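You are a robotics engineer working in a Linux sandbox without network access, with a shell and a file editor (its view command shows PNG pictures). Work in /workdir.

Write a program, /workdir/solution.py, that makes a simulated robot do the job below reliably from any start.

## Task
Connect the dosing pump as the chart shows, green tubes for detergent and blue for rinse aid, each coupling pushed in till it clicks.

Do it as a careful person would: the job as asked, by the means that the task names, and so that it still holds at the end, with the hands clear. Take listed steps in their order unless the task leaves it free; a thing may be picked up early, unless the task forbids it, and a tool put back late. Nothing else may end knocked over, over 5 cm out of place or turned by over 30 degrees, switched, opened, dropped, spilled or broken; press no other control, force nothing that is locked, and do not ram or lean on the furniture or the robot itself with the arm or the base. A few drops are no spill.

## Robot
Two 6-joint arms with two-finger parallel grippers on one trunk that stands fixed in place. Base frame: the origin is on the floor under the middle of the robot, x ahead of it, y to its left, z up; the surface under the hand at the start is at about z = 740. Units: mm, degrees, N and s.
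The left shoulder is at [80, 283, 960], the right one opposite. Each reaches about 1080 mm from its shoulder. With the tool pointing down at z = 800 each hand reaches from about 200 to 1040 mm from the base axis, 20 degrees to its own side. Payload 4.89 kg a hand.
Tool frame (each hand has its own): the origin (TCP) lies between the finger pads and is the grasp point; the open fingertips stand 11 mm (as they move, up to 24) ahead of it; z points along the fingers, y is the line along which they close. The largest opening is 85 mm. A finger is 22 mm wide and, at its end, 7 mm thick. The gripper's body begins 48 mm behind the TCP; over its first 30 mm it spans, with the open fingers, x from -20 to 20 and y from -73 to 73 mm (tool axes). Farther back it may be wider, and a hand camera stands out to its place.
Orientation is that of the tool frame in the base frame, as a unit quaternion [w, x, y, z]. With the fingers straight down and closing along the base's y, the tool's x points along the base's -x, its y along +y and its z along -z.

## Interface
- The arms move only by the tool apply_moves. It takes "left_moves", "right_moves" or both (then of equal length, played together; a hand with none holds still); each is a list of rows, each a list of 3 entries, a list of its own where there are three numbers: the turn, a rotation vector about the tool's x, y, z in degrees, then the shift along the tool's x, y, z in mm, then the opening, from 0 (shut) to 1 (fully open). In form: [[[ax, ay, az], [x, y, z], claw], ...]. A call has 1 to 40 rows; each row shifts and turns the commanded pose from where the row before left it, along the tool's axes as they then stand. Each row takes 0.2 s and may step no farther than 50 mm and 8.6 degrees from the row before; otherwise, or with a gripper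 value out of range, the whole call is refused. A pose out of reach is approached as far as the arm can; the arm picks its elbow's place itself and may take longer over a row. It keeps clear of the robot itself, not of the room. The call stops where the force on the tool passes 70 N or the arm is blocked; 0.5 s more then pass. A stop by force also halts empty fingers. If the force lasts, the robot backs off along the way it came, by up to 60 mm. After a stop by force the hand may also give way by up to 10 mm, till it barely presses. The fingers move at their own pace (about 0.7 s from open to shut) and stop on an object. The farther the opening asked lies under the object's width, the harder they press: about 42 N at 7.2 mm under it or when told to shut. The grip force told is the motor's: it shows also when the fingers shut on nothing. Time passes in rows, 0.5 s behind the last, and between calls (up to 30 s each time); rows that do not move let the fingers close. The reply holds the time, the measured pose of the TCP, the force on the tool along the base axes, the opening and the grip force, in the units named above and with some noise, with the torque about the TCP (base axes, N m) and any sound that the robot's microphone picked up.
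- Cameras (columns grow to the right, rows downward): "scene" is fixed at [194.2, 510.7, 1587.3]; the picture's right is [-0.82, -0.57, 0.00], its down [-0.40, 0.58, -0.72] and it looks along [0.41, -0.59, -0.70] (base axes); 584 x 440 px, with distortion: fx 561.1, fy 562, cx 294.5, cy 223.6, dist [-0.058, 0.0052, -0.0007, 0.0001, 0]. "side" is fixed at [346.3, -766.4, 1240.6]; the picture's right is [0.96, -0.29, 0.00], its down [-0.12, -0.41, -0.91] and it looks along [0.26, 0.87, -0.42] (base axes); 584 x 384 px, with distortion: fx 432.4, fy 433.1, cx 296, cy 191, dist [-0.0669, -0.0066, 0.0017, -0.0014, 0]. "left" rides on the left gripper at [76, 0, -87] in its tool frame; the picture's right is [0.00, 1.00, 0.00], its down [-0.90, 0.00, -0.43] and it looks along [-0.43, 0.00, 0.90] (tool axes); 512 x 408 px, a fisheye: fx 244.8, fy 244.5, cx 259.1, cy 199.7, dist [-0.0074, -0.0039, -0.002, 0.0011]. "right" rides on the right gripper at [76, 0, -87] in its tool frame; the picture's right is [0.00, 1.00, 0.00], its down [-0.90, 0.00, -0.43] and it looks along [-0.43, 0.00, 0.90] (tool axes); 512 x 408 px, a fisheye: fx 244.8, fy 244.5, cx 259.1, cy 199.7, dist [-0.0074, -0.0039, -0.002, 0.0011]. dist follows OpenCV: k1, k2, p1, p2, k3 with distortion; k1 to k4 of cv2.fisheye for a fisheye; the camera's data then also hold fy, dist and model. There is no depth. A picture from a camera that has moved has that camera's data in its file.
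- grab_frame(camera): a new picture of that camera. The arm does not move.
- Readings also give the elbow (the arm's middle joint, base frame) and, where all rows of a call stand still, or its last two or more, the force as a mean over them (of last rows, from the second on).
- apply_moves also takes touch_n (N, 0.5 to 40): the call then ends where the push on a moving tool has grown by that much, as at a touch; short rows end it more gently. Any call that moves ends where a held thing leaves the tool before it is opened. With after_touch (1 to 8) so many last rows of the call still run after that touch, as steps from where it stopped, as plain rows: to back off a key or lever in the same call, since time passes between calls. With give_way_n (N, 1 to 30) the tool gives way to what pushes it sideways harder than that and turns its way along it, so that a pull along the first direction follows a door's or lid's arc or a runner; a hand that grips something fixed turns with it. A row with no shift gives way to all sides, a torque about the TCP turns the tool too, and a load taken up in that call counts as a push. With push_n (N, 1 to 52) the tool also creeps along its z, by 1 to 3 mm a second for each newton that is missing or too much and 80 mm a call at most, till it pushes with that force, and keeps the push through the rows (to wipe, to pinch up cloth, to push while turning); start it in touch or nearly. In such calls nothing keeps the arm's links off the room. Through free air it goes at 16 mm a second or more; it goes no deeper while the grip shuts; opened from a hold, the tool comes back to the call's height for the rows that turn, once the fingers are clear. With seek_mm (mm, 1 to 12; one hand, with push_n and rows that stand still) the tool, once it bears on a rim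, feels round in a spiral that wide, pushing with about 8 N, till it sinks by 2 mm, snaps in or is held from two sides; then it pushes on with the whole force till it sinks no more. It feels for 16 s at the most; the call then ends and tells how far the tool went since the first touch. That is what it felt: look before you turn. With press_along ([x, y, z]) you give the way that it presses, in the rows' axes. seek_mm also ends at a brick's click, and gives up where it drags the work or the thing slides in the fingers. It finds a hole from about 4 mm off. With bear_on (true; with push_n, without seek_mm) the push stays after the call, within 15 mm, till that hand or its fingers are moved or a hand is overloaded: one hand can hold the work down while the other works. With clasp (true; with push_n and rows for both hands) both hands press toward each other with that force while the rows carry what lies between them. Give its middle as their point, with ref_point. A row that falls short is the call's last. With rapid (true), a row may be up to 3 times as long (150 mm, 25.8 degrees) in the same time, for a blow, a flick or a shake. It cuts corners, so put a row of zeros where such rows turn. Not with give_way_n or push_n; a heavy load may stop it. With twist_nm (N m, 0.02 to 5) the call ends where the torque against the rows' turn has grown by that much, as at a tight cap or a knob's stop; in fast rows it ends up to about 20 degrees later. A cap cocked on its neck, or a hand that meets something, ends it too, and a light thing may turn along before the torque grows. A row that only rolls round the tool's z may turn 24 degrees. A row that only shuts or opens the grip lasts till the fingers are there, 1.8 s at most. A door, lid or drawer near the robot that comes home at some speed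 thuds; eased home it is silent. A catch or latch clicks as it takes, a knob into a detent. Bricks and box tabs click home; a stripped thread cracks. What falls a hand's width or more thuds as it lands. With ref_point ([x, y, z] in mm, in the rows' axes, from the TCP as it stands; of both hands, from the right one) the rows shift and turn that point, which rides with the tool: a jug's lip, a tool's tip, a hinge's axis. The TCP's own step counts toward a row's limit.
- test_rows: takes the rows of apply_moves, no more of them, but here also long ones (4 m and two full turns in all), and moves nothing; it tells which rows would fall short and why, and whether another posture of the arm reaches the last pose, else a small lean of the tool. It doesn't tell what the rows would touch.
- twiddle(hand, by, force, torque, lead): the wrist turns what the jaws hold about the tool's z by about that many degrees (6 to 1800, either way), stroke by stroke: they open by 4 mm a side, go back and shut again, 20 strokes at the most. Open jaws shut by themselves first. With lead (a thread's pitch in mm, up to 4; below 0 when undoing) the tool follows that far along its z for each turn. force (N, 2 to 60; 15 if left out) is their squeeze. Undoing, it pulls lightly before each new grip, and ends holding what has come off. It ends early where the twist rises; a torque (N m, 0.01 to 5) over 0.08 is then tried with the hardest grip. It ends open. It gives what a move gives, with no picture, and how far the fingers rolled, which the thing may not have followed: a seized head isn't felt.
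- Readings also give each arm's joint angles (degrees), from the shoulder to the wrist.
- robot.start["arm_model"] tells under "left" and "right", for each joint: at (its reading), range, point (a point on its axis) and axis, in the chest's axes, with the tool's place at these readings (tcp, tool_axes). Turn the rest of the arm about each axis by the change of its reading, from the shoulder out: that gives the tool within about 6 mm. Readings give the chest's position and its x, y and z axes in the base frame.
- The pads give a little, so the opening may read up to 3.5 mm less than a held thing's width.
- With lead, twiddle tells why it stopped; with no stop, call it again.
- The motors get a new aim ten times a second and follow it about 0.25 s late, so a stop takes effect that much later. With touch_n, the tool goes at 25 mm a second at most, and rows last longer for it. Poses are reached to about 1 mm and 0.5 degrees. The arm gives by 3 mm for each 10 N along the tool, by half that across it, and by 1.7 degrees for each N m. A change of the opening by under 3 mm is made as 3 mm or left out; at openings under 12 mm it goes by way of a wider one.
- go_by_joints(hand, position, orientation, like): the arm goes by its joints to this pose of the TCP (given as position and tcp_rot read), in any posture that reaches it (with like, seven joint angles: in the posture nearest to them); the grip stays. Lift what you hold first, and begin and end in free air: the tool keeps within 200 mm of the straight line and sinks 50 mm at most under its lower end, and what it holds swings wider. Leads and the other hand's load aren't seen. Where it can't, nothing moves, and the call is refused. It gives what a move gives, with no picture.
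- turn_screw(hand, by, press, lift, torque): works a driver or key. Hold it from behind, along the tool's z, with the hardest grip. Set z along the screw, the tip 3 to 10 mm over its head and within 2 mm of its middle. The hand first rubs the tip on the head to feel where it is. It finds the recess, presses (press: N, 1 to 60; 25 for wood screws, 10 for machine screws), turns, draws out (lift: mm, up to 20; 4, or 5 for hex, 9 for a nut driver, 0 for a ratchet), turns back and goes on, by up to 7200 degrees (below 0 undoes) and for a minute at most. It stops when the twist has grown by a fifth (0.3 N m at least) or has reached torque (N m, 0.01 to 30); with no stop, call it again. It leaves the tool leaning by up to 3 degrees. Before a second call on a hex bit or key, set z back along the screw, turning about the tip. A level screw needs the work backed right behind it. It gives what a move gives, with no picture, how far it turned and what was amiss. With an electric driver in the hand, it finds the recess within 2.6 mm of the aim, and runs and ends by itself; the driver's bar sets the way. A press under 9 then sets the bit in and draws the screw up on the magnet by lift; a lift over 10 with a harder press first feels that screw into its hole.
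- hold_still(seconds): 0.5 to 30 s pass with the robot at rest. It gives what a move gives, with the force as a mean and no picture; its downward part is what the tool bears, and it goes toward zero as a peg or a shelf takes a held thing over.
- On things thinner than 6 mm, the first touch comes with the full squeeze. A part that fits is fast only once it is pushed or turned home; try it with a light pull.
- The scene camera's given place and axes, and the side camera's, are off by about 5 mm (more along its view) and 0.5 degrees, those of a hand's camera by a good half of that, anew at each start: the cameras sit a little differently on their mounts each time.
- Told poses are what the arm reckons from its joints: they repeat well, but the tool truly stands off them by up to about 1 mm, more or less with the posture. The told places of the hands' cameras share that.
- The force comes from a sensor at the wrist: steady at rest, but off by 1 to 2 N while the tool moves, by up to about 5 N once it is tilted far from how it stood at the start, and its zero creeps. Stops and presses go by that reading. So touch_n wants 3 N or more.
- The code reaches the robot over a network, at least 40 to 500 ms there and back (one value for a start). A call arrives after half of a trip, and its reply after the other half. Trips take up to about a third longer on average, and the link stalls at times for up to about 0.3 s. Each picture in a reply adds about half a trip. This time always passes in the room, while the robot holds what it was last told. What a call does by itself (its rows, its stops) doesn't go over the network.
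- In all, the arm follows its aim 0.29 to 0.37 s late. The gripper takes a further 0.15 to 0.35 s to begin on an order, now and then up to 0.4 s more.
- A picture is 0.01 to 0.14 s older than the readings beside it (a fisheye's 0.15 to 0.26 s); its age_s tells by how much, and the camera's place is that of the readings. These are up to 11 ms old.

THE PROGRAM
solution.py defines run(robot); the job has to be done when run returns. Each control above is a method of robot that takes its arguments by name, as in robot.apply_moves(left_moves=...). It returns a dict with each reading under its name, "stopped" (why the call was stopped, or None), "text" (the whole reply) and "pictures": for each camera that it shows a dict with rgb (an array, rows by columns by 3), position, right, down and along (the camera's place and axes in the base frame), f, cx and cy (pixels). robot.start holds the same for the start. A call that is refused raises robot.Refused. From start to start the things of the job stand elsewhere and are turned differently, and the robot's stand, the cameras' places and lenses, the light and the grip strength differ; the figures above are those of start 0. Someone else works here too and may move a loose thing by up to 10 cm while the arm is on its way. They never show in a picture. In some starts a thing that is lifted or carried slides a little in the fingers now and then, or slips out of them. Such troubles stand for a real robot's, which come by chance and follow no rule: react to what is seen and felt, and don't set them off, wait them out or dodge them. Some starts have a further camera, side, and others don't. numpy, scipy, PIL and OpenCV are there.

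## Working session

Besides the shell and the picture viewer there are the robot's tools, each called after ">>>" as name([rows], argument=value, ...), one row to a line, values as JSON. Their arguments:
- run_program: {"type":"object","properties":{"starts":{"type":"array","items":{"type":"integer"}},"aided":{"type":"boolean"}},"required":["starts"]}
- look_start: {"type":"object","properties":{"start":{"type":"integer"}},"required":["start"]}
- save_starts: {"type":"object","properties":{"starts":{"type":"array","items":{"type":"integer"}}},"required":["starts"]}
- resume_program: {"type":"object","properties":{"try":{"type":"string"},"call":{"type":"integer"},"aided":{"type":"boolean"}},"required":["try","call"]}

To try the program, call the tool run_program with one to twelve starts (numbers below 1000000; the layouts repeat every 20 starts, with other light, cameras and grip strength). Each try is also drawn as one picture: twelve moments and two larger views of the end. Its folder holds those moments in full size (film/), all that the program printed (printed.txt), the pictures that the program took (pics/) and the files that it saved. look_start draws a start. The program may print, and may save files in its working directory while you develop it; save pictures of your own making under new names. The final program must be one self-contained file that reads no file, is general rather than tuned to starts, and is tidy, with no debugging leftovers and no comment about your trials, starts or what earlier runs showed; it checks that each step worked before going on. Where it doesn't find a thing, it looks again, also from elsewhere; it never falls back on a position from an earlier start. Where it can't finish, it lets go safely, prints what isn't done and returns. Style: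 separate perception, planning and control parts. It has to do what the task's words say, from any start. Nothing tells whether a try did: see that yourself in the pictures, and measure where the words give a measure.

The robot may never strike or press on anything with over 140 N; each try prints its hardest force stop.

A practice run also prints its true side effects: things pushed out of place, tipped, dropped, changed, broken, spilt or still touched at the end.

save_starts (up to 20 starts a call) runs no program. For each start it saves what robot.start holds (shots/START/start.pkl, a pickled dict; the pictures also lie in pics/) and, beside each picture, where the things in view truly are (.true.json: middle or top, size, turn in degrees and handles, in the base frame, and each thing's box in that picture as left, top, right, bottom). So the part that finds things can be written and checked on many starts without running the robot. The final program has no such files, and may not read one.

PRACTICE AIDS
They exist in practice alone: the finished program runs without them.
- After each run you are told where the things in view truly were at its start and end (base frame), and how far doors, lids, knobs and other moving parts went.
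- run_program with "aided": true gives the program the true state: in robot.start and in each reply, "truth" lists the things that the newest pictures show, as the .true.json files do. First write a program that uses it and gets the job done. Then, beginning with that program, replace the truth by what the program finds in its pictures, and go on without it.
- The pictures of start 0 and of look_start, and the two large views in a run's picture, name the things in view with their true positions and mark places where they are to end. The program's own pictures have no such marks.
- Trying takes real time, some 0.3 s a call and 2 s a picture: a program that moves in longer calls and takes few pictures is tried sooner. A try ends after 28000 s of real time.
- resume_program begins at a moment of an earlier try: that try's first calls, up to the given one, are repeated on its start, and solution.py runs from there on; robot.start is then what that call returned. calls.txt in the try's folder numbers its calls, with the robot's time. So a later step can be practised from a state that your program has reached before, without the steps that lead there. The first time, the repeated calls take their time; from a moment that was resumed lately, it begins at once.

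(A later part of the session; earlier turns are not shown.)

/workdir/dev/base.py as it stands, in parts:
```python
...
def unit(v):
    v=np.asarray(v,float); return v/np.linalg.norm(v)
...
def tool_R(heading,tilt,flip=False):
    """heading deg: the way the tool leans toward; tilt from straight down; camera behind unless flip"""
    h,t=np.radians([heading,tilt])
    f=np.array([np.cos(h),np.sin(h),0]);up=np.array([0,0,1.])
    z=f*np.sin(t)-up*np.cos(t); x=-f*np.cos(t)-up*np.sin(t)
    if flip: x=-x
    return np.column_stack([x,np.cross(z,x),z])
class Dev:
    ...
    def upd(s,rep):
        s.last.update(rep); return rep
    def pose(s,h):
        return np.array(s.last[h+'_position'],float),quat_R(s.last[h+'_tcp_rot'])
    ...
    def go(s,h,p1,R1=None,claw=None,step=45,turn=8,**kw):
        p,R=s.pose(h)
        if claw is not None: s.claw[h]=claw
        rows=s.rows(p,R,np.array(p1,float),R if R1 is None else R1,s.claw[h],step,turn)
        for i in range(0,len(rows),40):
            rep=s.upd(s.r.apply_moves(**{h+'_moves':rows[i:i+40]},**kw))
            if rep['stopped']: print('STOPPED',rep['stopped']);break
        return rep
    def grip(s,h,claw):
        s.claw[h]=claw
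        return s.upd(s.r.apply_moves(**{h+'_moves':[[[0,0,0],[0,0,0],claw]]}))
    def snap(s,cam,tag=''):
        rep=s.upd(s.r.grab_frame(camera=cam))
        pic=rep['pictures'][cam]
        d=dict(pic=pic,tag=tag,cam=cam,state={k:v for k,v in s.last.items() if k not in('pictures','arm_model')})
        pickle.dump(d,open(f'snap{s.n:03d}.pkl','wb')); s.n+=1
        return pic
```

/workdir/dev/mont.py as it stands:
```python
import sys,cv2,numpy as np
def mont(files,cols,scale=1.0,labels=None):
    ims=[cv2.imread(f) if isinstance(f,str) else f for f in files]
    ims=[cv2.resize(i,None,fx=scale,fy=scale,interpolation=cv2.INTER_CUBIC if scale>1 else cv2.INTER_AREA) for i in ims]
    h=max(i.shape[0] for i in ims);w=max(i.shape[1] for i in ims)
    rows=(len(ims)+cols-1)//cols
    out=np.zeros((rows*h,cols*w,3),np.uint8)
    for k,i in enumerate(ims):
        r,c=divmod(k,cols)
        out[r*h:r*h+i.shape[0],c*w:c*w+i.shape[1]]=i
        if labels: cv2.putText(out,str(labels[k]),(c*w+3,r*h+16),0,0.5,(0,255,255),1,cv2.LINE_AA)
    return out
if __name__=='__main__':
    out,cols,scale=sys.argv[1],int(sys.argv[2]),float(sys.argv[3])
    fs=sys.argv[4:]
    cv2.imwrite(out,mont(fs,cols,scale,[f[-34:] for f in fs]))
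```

```bash
cd /workdir; cat > dev/snaps.py <<'E'
import pickle,glob,sys,cv2,numpy as np
sys.path.insert(0,'/workdir/dev')
from mont import mont
def load(run):
    return [pickle.load(open(f,'rb')) for f in sorted(glob.glob(f'{run}/snap*.pkl'))]
if __name__=='__main__':
    run,cols,scale=sys.argv[1],int(sys.argv[2]),float(sys.argv[3])
    S=load(run)
    idx=[int(a) for a in sys.argv[4:]] or range(len(S))
    cv2.imwrite('/workdir/view/a.png',mont([S[i]['pic']['rgb'][...,::-1].copy() for i in idx],cols,scale,[f"{i} {S[i]['cam']} {S[i]['tag']}" for i in idx]))
E
python3 dev/snaps.py runs/002_start3 3 1.2 0 1 2 3 4 5 8 9 10; cp view/a.png view/b.png; python3 dev/snaps.py runs/002_start3 3 1.2 12 13 14 15 16 17
```

```text
(no output)
```

View /workdir/view/b.png

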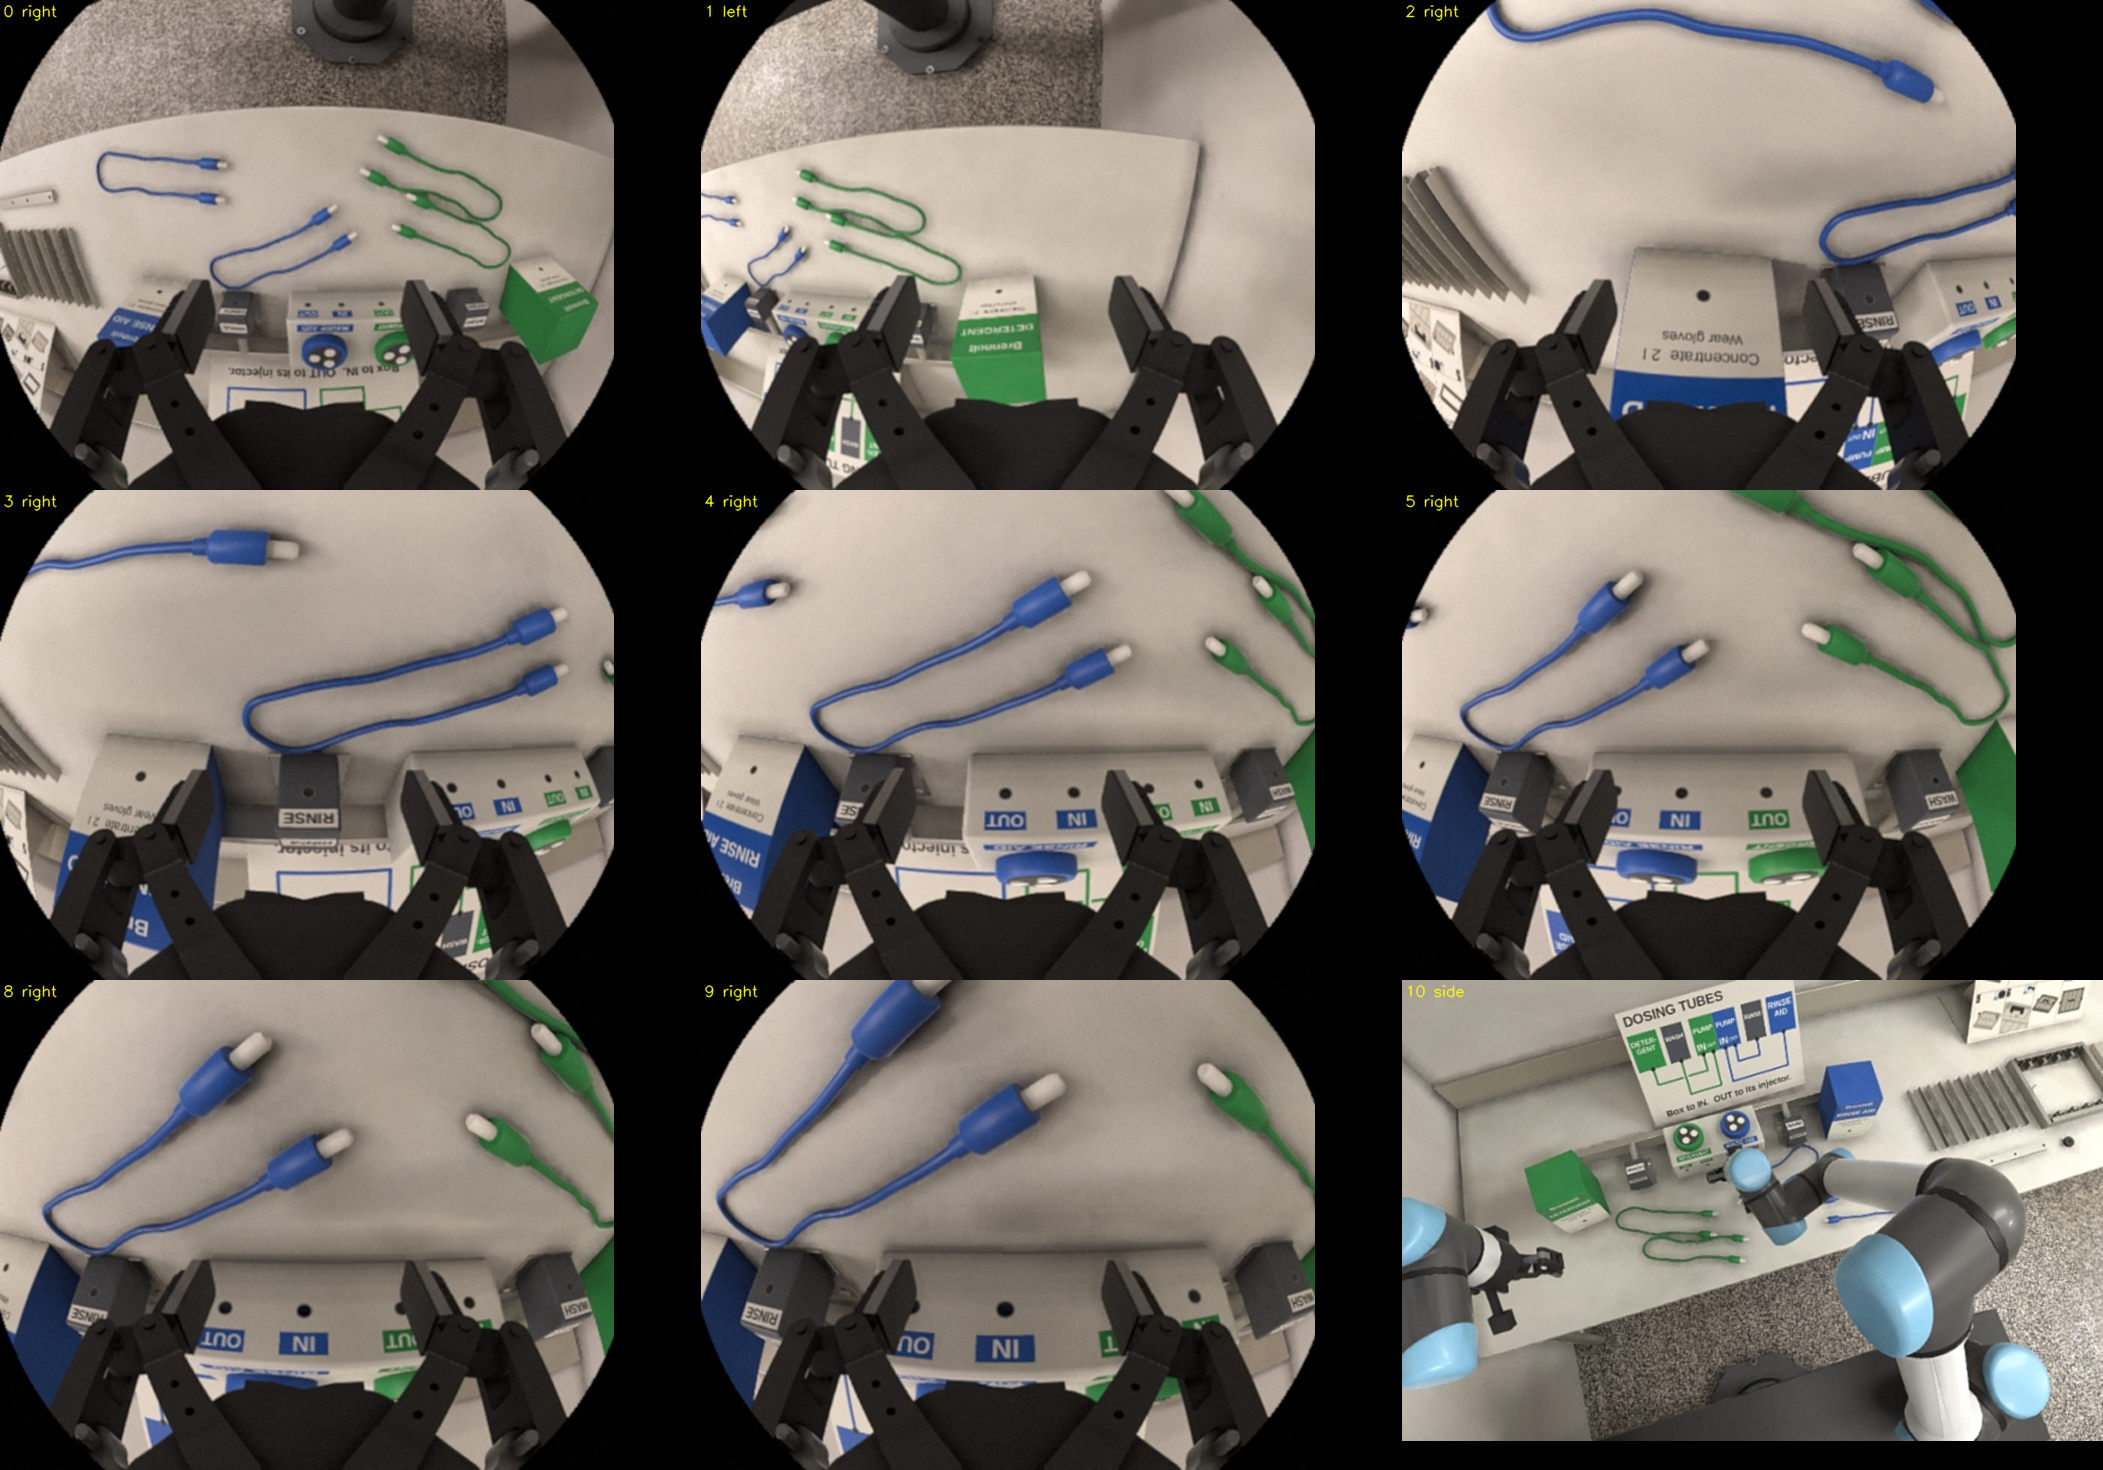

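View /workdir/view/a.png

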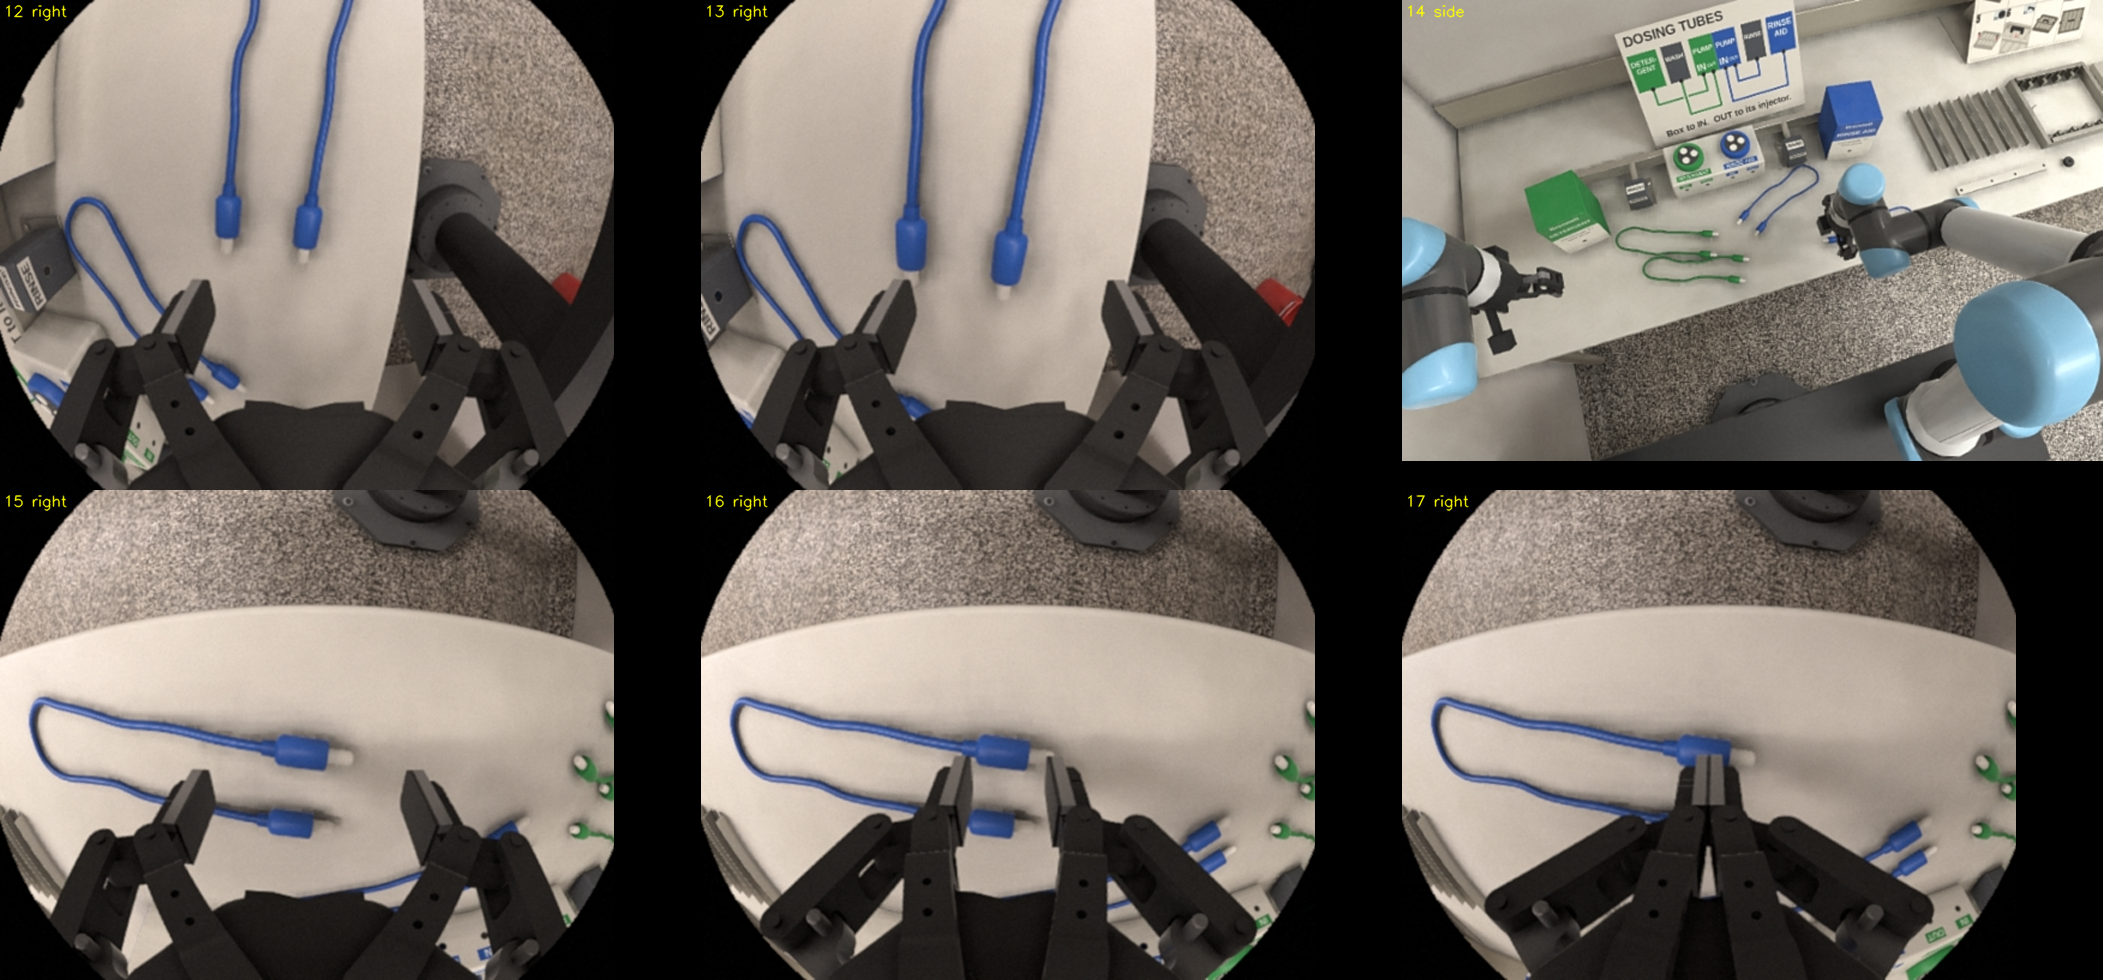

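```bash
cd /workdir; cat > dev/cam.py <<'E'
import numpy as np, cv2
class Cam:
    def __init__(s,pic):
        s.rgb=np.asarray(pic['rgb']); s.p=np.array(pic['position'],float)
        R=np.column_stack([pic['right'],pic['down'],pic['along']]).astype(float)
        u,_,vt=np.linalg.svd(R); s.R=u@vt
        s.f=np.array([pic['f'],pic.get('fy',pic['f'])]); s.c=np.array([pic['cx'],pic['cy']]); s.k=np.array(pic['dist'],float); s.fish=pic['model']=='fisheye'
    def project(s,P):
        q=(np.asarray(P,float)-s.p)@s.R
        if s.fish:
            r=np.hypot(q[...,0],q[...,1])+1e-12; t=np.arctan2(r,q[...,2]); t2=t*t;k=s.k
            td=t*(1+t2*(k[0]+t2*(k[1]+t2*(k[2]+t2*k[3]))))
            return q[...,:2]*(td/r)[...,None]*s.f+s.c
        x,y=q[...,0]/q[...,2],q[...,1]/q[...,2]; r2=x*x+y*y;k=s.k
        g=1+r2*(k[0]+r2*(k[1]+r2*k[4]))
        return np.stack([x*g+2*k[2]*x*y+k[3]*(r2+2*x*x),y*g+k[2]*(r2+2*y*y)+2*k[3]*x*y],-1)*s.f+s.c
    def ray(s,uv):
        m=(np.asarray(uv,float)-s.c)/s.f
        if s.fish:
            td=np.linalg.norm(m,axis=-1)+1e-12;t=td.copy();k=s.k
            for _ in range(6):
                t2=t*t; t=td/(1+t2*(k[0]+t2*(k[1]+t2*(k[2]+t2*k[3]))))
            d=np.concatenate([m*(np.sin(t)/td)[...,None],np.cos(t)[...,None]],-1)
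        else:
            n=cv2.undistortPoints(m.reshape(-1,1,2),np.eye(3),s.k).reshape(m.shape)
            d=np.concatenate([n,np.ones(n.shape[:-1]+(1,))],-1); d/=np.linalg.norm(d,axis=-1,keepdims=True)
        return d@s.R.T
    def on_z(s,uv,z):
        d=s.ray(uv); return s.p+d*((z-s.p[2])/d[...,2])[...,None]
    def warp(s,o,ex,ey,w,h):
        j,i=np.meshgrid(np.arange(w),np.arange(h))
        P=np.asarray(o,float)+j[...,None]*np.asarray(ex,float)+i[...,None]*np.asarray(ey,float)
        uv=s.project(P).astype(np.float32)
        return cv2.remap(s.rgb,uv[...,0],uv[...,1],cv2.INTER_CUBIC)
def tri(cams,uvs):
    A=np.zeros((3,3));b=np.zeros(3)
    for c,uv in zip(cams,uvs):
        d=c.ray(np.array(uv,float));M=np.eye(3)-np.outer(d,d);A+=M;b+=M@c.p
    P=np.linalg.solve(A,b)
    return P,[np.round(c.project(P)-uv,2).tolist() for c,uv in zip(cams,uvs)]
def darkcentre(c,uv,r=9):
    g=c.rgb.astype(float).mean(2);u,v=int(round(uv[0])),int(round(uv[1]))
    for _ in range(2):
        p=g[v-r:v+r+1,u-r:u+r+1];bg=np.median(np.r_[p[0],p[-1],p[:,0],p[:,-1]]);lo=p.min()
        w=np.clip((bg-p)/(bg-lo)*2-0.5,0,1)
        jj,ii=np.meshgrid(np.arange(-r,r+1),np.arange(-r,r+1))
        m=np.array([u+(w*jj).sum()/w.sum(),v+(w*ii).sum()/w.sum()]);u,v=int(round(m[0])),int(round(m[1]))
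    return m,2*np.sqrt(w.sum()/np.pi)
E
python3 - <<'E'
import sys;sys.path.insert(0,'dev')
from cam import *;from snaps import *
S=load('runs/002_start3');C=[Cam(s['pic']) for s in S]
def px(k,X,Y,cols=3,idx=[0,1,2,3,4,5,8,9,10]):
    r,c=divmod(idx.index(k),cols);return np.array([(X-c*701)/1.2,(Y-r*490)/1.2])
H={'bIN':{3:(505,783),4:(1073,792),5:(1678,792),8:(304,1310),9:(1005,1309)},
'bOUT':{3:(451,787),4:(1005,792),8:(225,1307)},
'gOUT':{3:(548,778),4:(1148,789),5:(1769,792)},
'gIN':{3:(578,774),4:(1194,785),8:(469,1303),9:(1195,1296)},
'rinse':{2:(1869,299),3:(308,792),5:(1504,781)},
'wash':{5:(1935,780),8:(564,1288),9:(1280,1276)},
'bbox':{2:(1703,295),3:(140,776),4:(753,770)}}
for n,h in H.items():
    cs=[C[k] for k in h];r=[darkcentre(C[k],px(k,*h[k])) for k in h]
    P,e=tri(cs,[a for a,b in r]);print(n,P.round(1),e,[round(b*np.linalg.norm(P-c.p)/245,1) for (a,b),c in zip(r,cs)])
ims=[]
for k in (15,13):
    im=C[k].warp([474-25,-289-40,748],[0,.1,0],[.1,0,0],800,500)[...,::-1].copy()
    for x in range(0,800,100): cv2.line(im,(x,0),(x,12),(0,0,255))
    cv2.drawMarker(im,(400,250),(0,0,255));ims.append(im)
im=C[9].warp([708,-50,820],[0,-.15,0],[0,0,-.15],800,600)[...,::-1];ims.append(im)
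im=C[3].warp([708,-210,820],[0,-.15,0],[0,0,-.15],800,600)[...,::-1];ims.append(np.clip(im*2.,0,255).astype(np.uint8))
cv2.imwrite('view/a.png',mont(ims,2))
E
```

```text
bIN [ 691.9 -103.3  775.6] [[0.04, -0.11], [0.02, 0.08], [-0.19, 0.57], [0.17, -0.28], [-0.01, -0.4]] [np.float64(7.6), np.float64(8.4), np.float64(8.4), np.float64(8.6), np.float64(8.6)]
bOUT [ 700.5 -157.1  772.9] [[0.51, -2.54], [-1.76, 1.88], [1.32, 0.97]] [np.float64(14.4), np.float64(8.8), np.float64(9.0)]
gOUT [692.1 -41.6 776.5] [[-1.12, 0.74], [3.42, -2.25], [-2.36, 1.45]] [np.float64(6.9), np.float64(15.1), np.float64(8.5)]
gIN [655.6 -15.1 791.7] [[-0.23, 1.76], [1.13, -2.74], [-1.88, -0.43], [0.95, 1.23]] [np.float64(15.0), np.float64(6.3), np.float64(8.0), np.float64(6.1)]
rinse [ 692.3 -270.9  774.7] [[-0.52, -0.71], [0.86, -0.58], [-0.41, 1.12]] [np.float64(6.0), np.float64(6.1), np.float64(5.6)]
wash [746.7 182.4 747.3] [[-2.43, -0.06], [-8.76, -2.22], [11.84, 2.12]] [np.float64(6.5), np.float64(7.1), np.float64(12.8)]
bbox [ 678.3 -406.6  774.9] [[-0.07, -0.51], [0.15, 0.23], [-0.09, 0.18]] [np.float64(8.6), np.float64(8.2), np.float64(7.2)]
```

View /workdir/view/a.png

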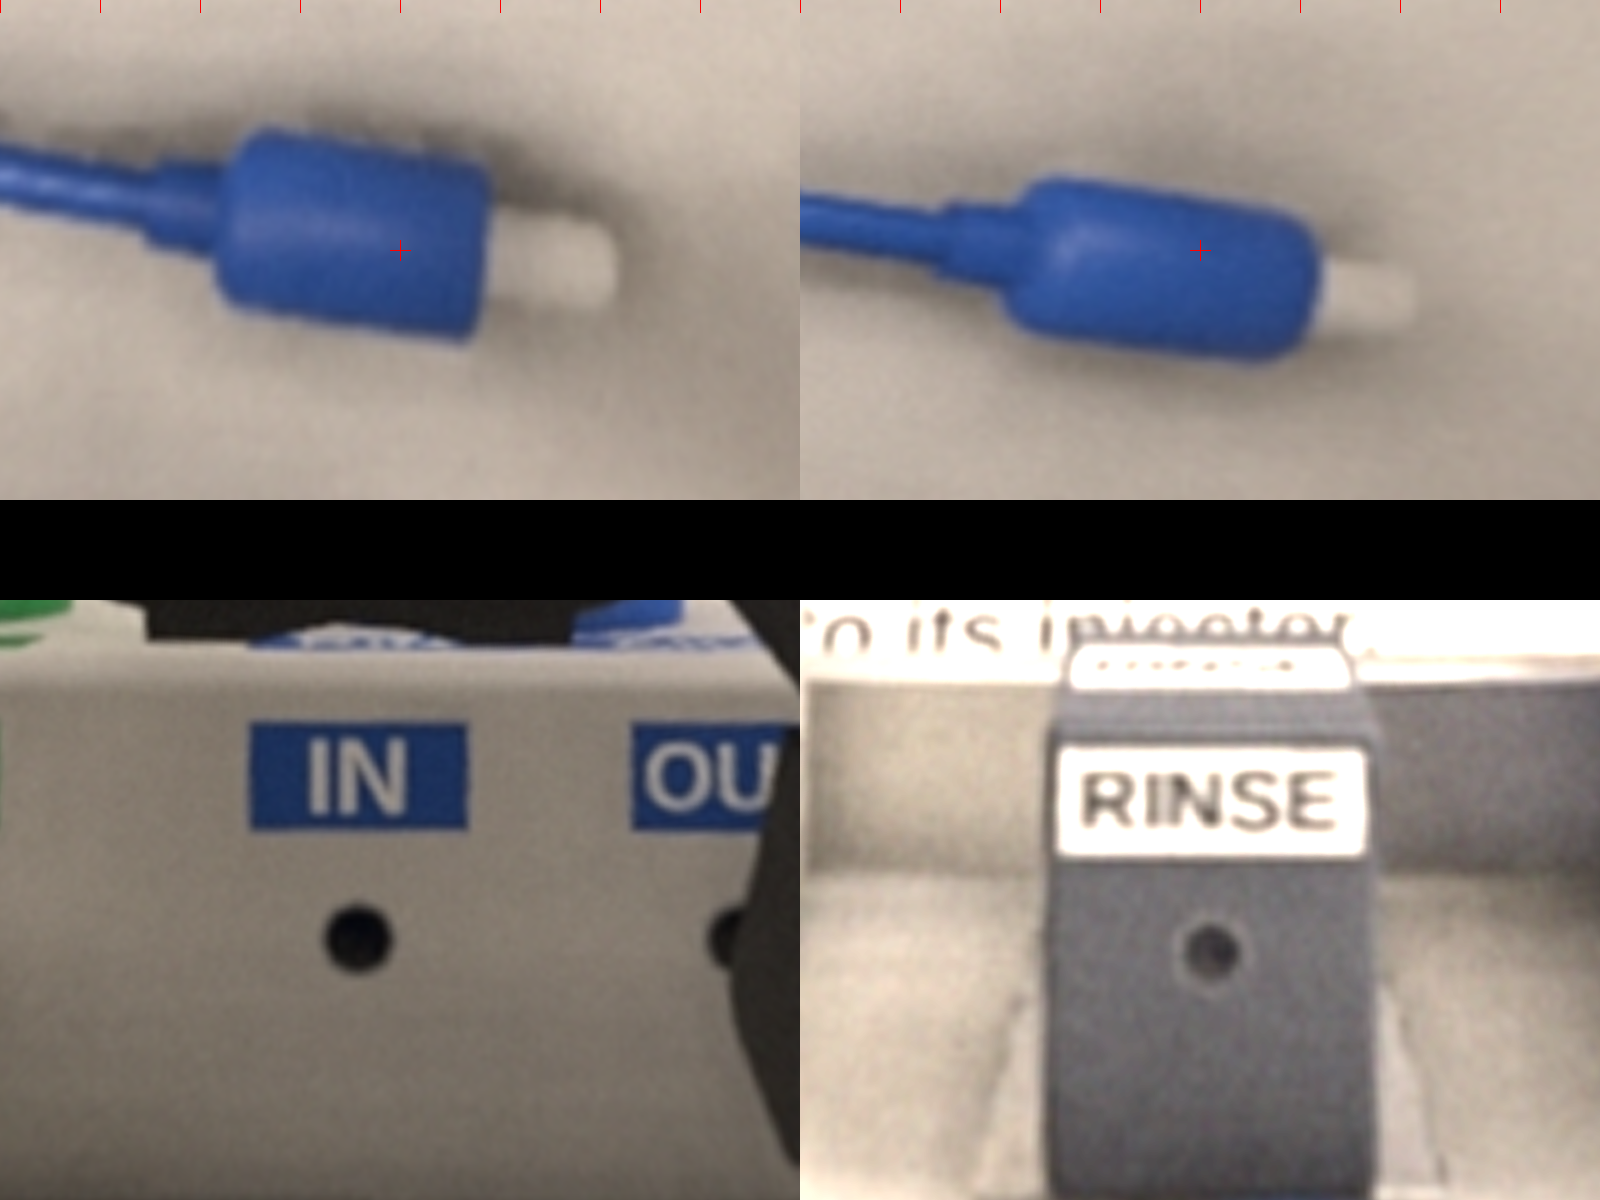

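```bash
cd /workdir; cat >> dev/base.py <<'E'
def brief(rep,h):
    extra=[l for l in rep['text'].split('\n') if not l.startswith(('left_','right_','chest','clock','right joints','left joints'))]
    print(h,'t',rep['clock'],'p',rep[h+'_position'],'F',rep[h+'_ft_force'],'T',rep[h+'_torque'],'w',rep[h+'_gripper_width'],'g',rep[h+'_gripper_force'],'stop',rep['stopped'],extra)
def couplings(truth,col):
    out=[]
    tubes=[t for t in truth if t['name']==col+' dosing tube']
    for t in truth:
        if t['name']==col+' coupling':
            c=np.array(t['centre']);cs=np.array([k for u in tubes for k in u['corners']])
            k=cs[np.argmin(np.abs(np.linalg.norm(cs-c,axis=1)-23))]
            out.append((c,unit(c-k)))
    return out
E
cat > dev/e2.py <<'E'
def run(robot):
    d=Dev(robot)
    # look at left hand from its side
    d.go('left',[520,150,950],tool_R(0,0),claw=0.2)
    d.go('right',[520,-150,1000],tool_R(90,55))
    d.snap('right','hand')
    d.go('right',[470,-120,1060],tool_R(90,65))
    d.snap('right','hand')
    d.go('left',[520,150,950],tool_R(-90,0),claw=0.2)
    d.snap('right','hand')
    d.go('right',[500,-200,1000],tool_R(0,0))
    d.go('left',[560,120,900],tool_R(-80,35),claw=1)
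    c,a=np.array([526,-297,748.]),unit([4,23,0])
    hd=np.degrees(np.arctan2(a[1],a[0]))
    R=tool_R(hd,25)
    g=c+a*(-2)
    tcp=g-R[:,2]*20.5
    d.go('right',tcp+[0,0,40],R,claw=0.42); d.snap('right','above')
    rep=d.go('right',tcp+[0,0,3],R); brief(rep,'right')
    rep=d.go('right',tcp,R,touch_n=4); brief(rep,'right'); d.snap('right','down')
    rep=d.grip('right',0); brief(rep,'right'); d.snap('right','shut')
    rep=d.go('right',tcp+[0,0,60],R,step=20); brief(rep,'right'); d.snap('right','lift'); d.snap('scene')
    port=np.array([691.9,-103.3,775.6]); R=tool_R(0,25)
    at=lambda s:port+[s-26,0,0]-R[:,2]*20.5
    rep=d.go('right',at(-50)+[0,0,30],R,step=25); brief(rep,'right'); d.snap('right','pre'); d.snap('scene')
    rep=d.go('right',at(-30),R,step=25); brief(rep,'right'); d.snap('right','pre30')
    d.go('left',[620,40,850],tool_R(-80,35),claw=1); d.snap('left')
    rep=d.go('right',at(-5),R,step=25); brief(rep,'right'); d.snap('right','pre5')
    for i in range(14):
        rep=d.upd(robot.apply_moves(right_moves=[[[0,0,0],(R.T@[2.,0,0]).tolist(),0]])); brief(rep,'right')
        if abs(rep['right_ft_force'][0])>35:break
    d.snap('right','in');d.snap('left')
    for i in range(5):
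        rep=d.upd(robot.apply_moves(right_moves=[[[0,0,0],(R.T@[-2.,0,0]).tolist(),0]])); brief(rep,'right')
        if rep['right_ft_force'][0]>6:break
    rep=d.grip('right',0.42);brief(rep,'right');d.snap('right','open')
    d.go('right',d.pose('right')[0]-R[:,2]*80,R);d.snap('right');d.snap('left');d.snap('scene')
E
cat dev/base.py dev/e2.py > solution.py
```

```text
(no output)
```

>>> run_program(starts=[3])

```text
start 3: the program ran to its end; ended at 54 s after 49 calls; force stops 0; side effects: none; picture: runs/003_start3/film.png
truly, at the start (base frame, mm): green dosing tube middle [511.0, 71.0, 744.0]; green coupling middle [449.0, -38.0, 748.0], turned -174.0 degrees; green coupling middle [496.0, -61.0, 748.0], turned -49.0 degrees; green dosing tube middle [598.0, 121.0, 744.0]; green coupling middle [529.0, 11.0, 748.0], turned 169.0 degrees; green coupling middle [577.0, -7.0, 748.0], turned -139.0 degrees; blue dosing tube middle [482.0, -419.0, 744.0]; blue coupling middle [474.0, -289.0, 748.0], turned -169.0 degrees; blue coupling middle [526.0, -297.0, 748.0], turned -155.0 degrees; blue dosing tube middle [634.0, -227.0, 744.0]; blue coupling middle [554.0, -132.0, 748.0], turned -107.0 degrees; blue coupling middle [595.0, -101.0, 748.0], turned -98.0 degrees; detergent box middle [691.0, 285.0, 825.0], turned -82.0 degrees; rinse aid box middle [730.0, -412.0, 825.0], turned -97.0 degrees
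truly, at the end (base frame, mm): green dosing tube middle [511.0, 71.0, 744.0]; green coupling middle [447.0, -37.0, 748.0], turned -177.0 degrees; green coupling middle [496.0, -61.0, 748.0], turned -40.0 degrees; green dosing tube middle [598.0, 121.0, 744.0]; green coupling middle [529.0, 11.0, 748.0], turned 171.0 degrees; green coupling middle [577.0, -7.0, 748.0], turned -139.0 degrees; blue dosing tube middle [505.0, -91.0, 749.0]; blue coupling middle [516.0, 62.0, 748.0], turned 161.0 degrees; blue coupling middle [659.0, -79.0, 750.0], turned 24.0 degrees; blue dosing tube middle [634.0, -227.0, 744.0]; blue coupling middle [554.0, -132.0, 748.0], turned -138.0 degrees; blue coupling middle [595.0, -101.0, 748.0], turned 45.0 degrees; detergent box middle [691.0, 285.0, 825.0], turned -82.0 degrees; tube chart middle [951.0, -143.0, 873.0], turned -87.0 degrees; rinse aid box middle [730.0, -412.0, 825.0], turned -97.0 degrees
right t 20.9 p [524.0, -307.2, 769.1] F [0.9, 0.2, 0.5] T [-0.07, 0.16, 0.05] w 36.0 g 0.1 stop None []
right t 22.0 p [524.6, -308.7, 767.0] F [0.9, 0.0, 1.0] T [-0.05, 0.16, 0.04] w 35.6 g 0.1 stop None []
right t 23.8 p [524.5, -308.6, 767.1] F [1.5, 0.1, 1.4] T [-0.05, 0.2, 0.09] w 15.6 g 34.0 stop None []
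right t 25.8 p [524.0, -306.4, 826.5] F [1.3, -0.2, -0.1] T [0.02, 0.19, 0.06] w 15.6 g 34.6 stop None []
right t 29.6 p [607.6, -103.4, 822.8] F [-0.5, -0.7, -0.2] T [0.09, -0.1, 0.04] w 15.6 g 35.0 stop None []
right t 31.6 p [627.8, -103.8, 794.5] F [-0.3, 0.0, -0.9] T [-0.01, -0.08, -0.02] w 15.6 g 34.6 stop None []
right t 34.8 p [653.3, -102.8, 794.3] F [-0.5, -0.3, -0.2] T [0.03, -0.07, 0.02] w 15.6 g 34.5 stop None []
right t 36.3 p [654.9, -103.2, 794.2] F [-1.2, -0.1, -0.2] T [-0.01, -0.1, 0.01] w 15.6 g 34.5 stop None []
right t 37.3 p [654.9, -103.0, 794.2] F [-5.1, -1.1, 0.7] T [-0.07, -0.03, -0.07] w 15.6 g 34.9 stop None []
right t 38.4 p [655.0, -102.9, 794.4] F [-11.8, -1.6, 1.9] T [-0.1, 0.07, -0.12] w 15.6 g 35.1 stop None []
right t 39.4 p [655.1, -103.0, 794.5] F [-16.7, -0.1, 2.2] T [-0.03, 0.13, -0.04] w 15.6 g 35.0 stop None []
right t 40.5 p [655.2, -103.0, 794.6] F [-22.6, -0.3, 3.6] T [-0.02, 0.23, -0.05] w 15.6 g 35.1 stop None []
right t 41.6 p [655.3, -102.8, 794.7] F [-26.4, -1.2, 4.3] T [-0.03, 0.26, -0.1] w 15.6 g 35.1 stop None []
right t 42.6 p [655.8, -102.7, 794.9] F [-33.2, -2.3, 5.1] T [0.0, 0.34, -0.06] w 15.6 g 35.0 stop None []
right t 43.7 p [656.5, -102.7, 793.6] F [-37.2, -2.9, 4.0] T [0.04, 0.51, -0.06] w 15.6 g 34.3 stop None []
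right t 45.5 p [656.5, -102.7, 793.4] F [-31.0, -3.0, 3.0] T [-0.02, 0.4, -0.1] w 15.6 g 35.0 stop None []
right t 46.5 p [656.4, -102.7, 793.3] F [-26.5, -2.1, 2.6] T [0.05, 0.34, -0.03] w 15.6 g 34.9 stop None []
right t 47.6 p [656.3, -102.8, 793.1] F [-19.8, -1.0, 1.6] T [0.0, 0.24, -0.03] w 15.6 g 35.1 stop None []
right t 48.7 p [656.3, -102.5, 793.1] F [-13.7, -1.0, 0.2] T [0.05, 0.16, 0.0] w 15.6 g 34.7 stop None []
right t 49.7 p [656.3, -102.6, 793.2] F [-9.1, 0.7, -1.8] T [0.05, 0.17, 0.04] w 15.6 g 34.9 stop None []
right t 51.6 p [656.2, -102.7, 793.4] F [-0.9, -0.3, 0.8] T [0.04, -0.07, 0.01] w 35.6 g 0.2 stop None []
```

```bash
cd /workdir; R=$(ls -d runs/* | tail -1); echo $R; cut -c1-300 $R/printed.txt; python3 dev/snaps.py $R 3 1.2 0 1 2 3 5 6 7 8 9; cp view/a.png view/b.png;  python3 dev/snaps.py $R 3 1.2 10 11 12 13 14 15 16 17 18
```

```text
runs/003_start3
right t 20.9 p [524.0, -307.2, 769.1] F [0.9, 0.2, 0.5] T [-0.07, 0.16, 0.05] w 36.0 g 0.1 stop None []
right t 22.0 p [524.6, -308.7, 767.0] F [0.9, 0.0, 1.0] T [-0.05, 0.16, 0.04] w 35.6 g 0.1 stop None []
right t 23.8 p [524.5, -308.6, 767.1] F [1.5, 0.1, 1.4] T [-0.05, 0.2, 0.09] w 15.6 g 34.0 stop None []
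right t 25.8 p [524.0, -306.4, 826.5] F [1.3, -0.2, -0.1] T [0.02, 0.19, 0.06] w 15.6 g 34.6 stop None []
right t 29.6 p [607.6, -103.4, 822.8] F [-0.5, -0.7, -0.2] T [0.09, -0.1, 0.04] w 15.6 g 35.0 stop None []
right t 31.6 p [627.8, -103.8, 794.5] F [-0.3, 0.0, -0.9] T [-0.01, -0.08, -0.02] w 15.6 g 34.6 stop None []
right t 34.8 p [653.3, -102.8, 794.3] F [-0.5, -0.3, -0.2] T [0.03, -0.07, 0.02] w 15.6 g 34.5 stop None []
right t 36.3 p [654.9, -103.2, 794.2] F [-1.2, -0.1, -0.2] T [-0.01, -0.1, 0.01] w 15.6 g 34.5 stop None []
right t 37.3 p [654.9, -103.0, 794.2] F [-5.1, -1.1, 0.7] T [-0.07, -0.03, -0.07] w 15.6 g 34.9 stop None []
right t 38.4 p [655.0, -102.9, 794.4] F [-11.8, -1.6, 1.9] T [-0.1, 0.07, -0.12] w 15.6 g 35.1 stop None []
right t 39.4 p [655.1, -103.0, 794.5] F [-16.7, -0.1, 2.2] T [-0.03, 0.13, -0.04] w 15.6 g 35.0 stop None []
right t 40.5 p [655.2, -103.0, 794.6] F [-22.6, -0.3, 3.6] T [-0.02, 0.23, -0.05] w 15.6 g 35.1 stop None []
right t 41.6 p [655.3, -102.8, 794.7] F [-26.4, -1.2, 4.3] T [-0.03, 0.26, -0.1] w 15.6 g 35.1 stop None []
right t 42.6 p [655.8, -102.7, 794.9] F [-33.2, -2.3, 5.1] T [0.0, 0.34, -0.06] w 15.6 g 35.0 stop None []
right t 43.7 p [656.5, -102.7, 793.6] F [-37.2, -2.9, 4.0] T [0.04, 0.51, -0.06] w 15.6 g 34.3 stop None []
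right t 45.5 p [656.5, -102.7, 793.4] F [-31.0, -3.0, 3.0] T [-0.02, 0.4, -0.1] w 15.6 g 35.0 stop None []
right t 46.5 p [656.4, -102.7, 793.3] F [-26.5, -2.1, 2.6] T [0.05, 0.34, -0.03] w 15.6 g 34.9 stop None []
right t 47.6 p [656.3, -102.8, 793.1] F [-19.8, -1.0, 1.6] T [0.0, 0.24, -0.03] w 15.6 g 35.1 stop None []
right t 48.7 p [656.3, -102.5, 793.1] F [-13.7, -1.0, 0.2] T [0.05, 0.16, 0.0] w 15.6 g 34.7 stop None []
right t 49.7 p [656.3, -102.6, 793.2] F [-9.1, 0.7, -1.8] T [0.05, 0.17, 0.04] w 15.6 g 34.9 stop None []
right t 51.6 p [656.2, -102.7, 793.4] F [-0.9, -0.3, 0.8] T [0.04, -0.07, 0.01] w 35.6 g 0.2 stop None []
```

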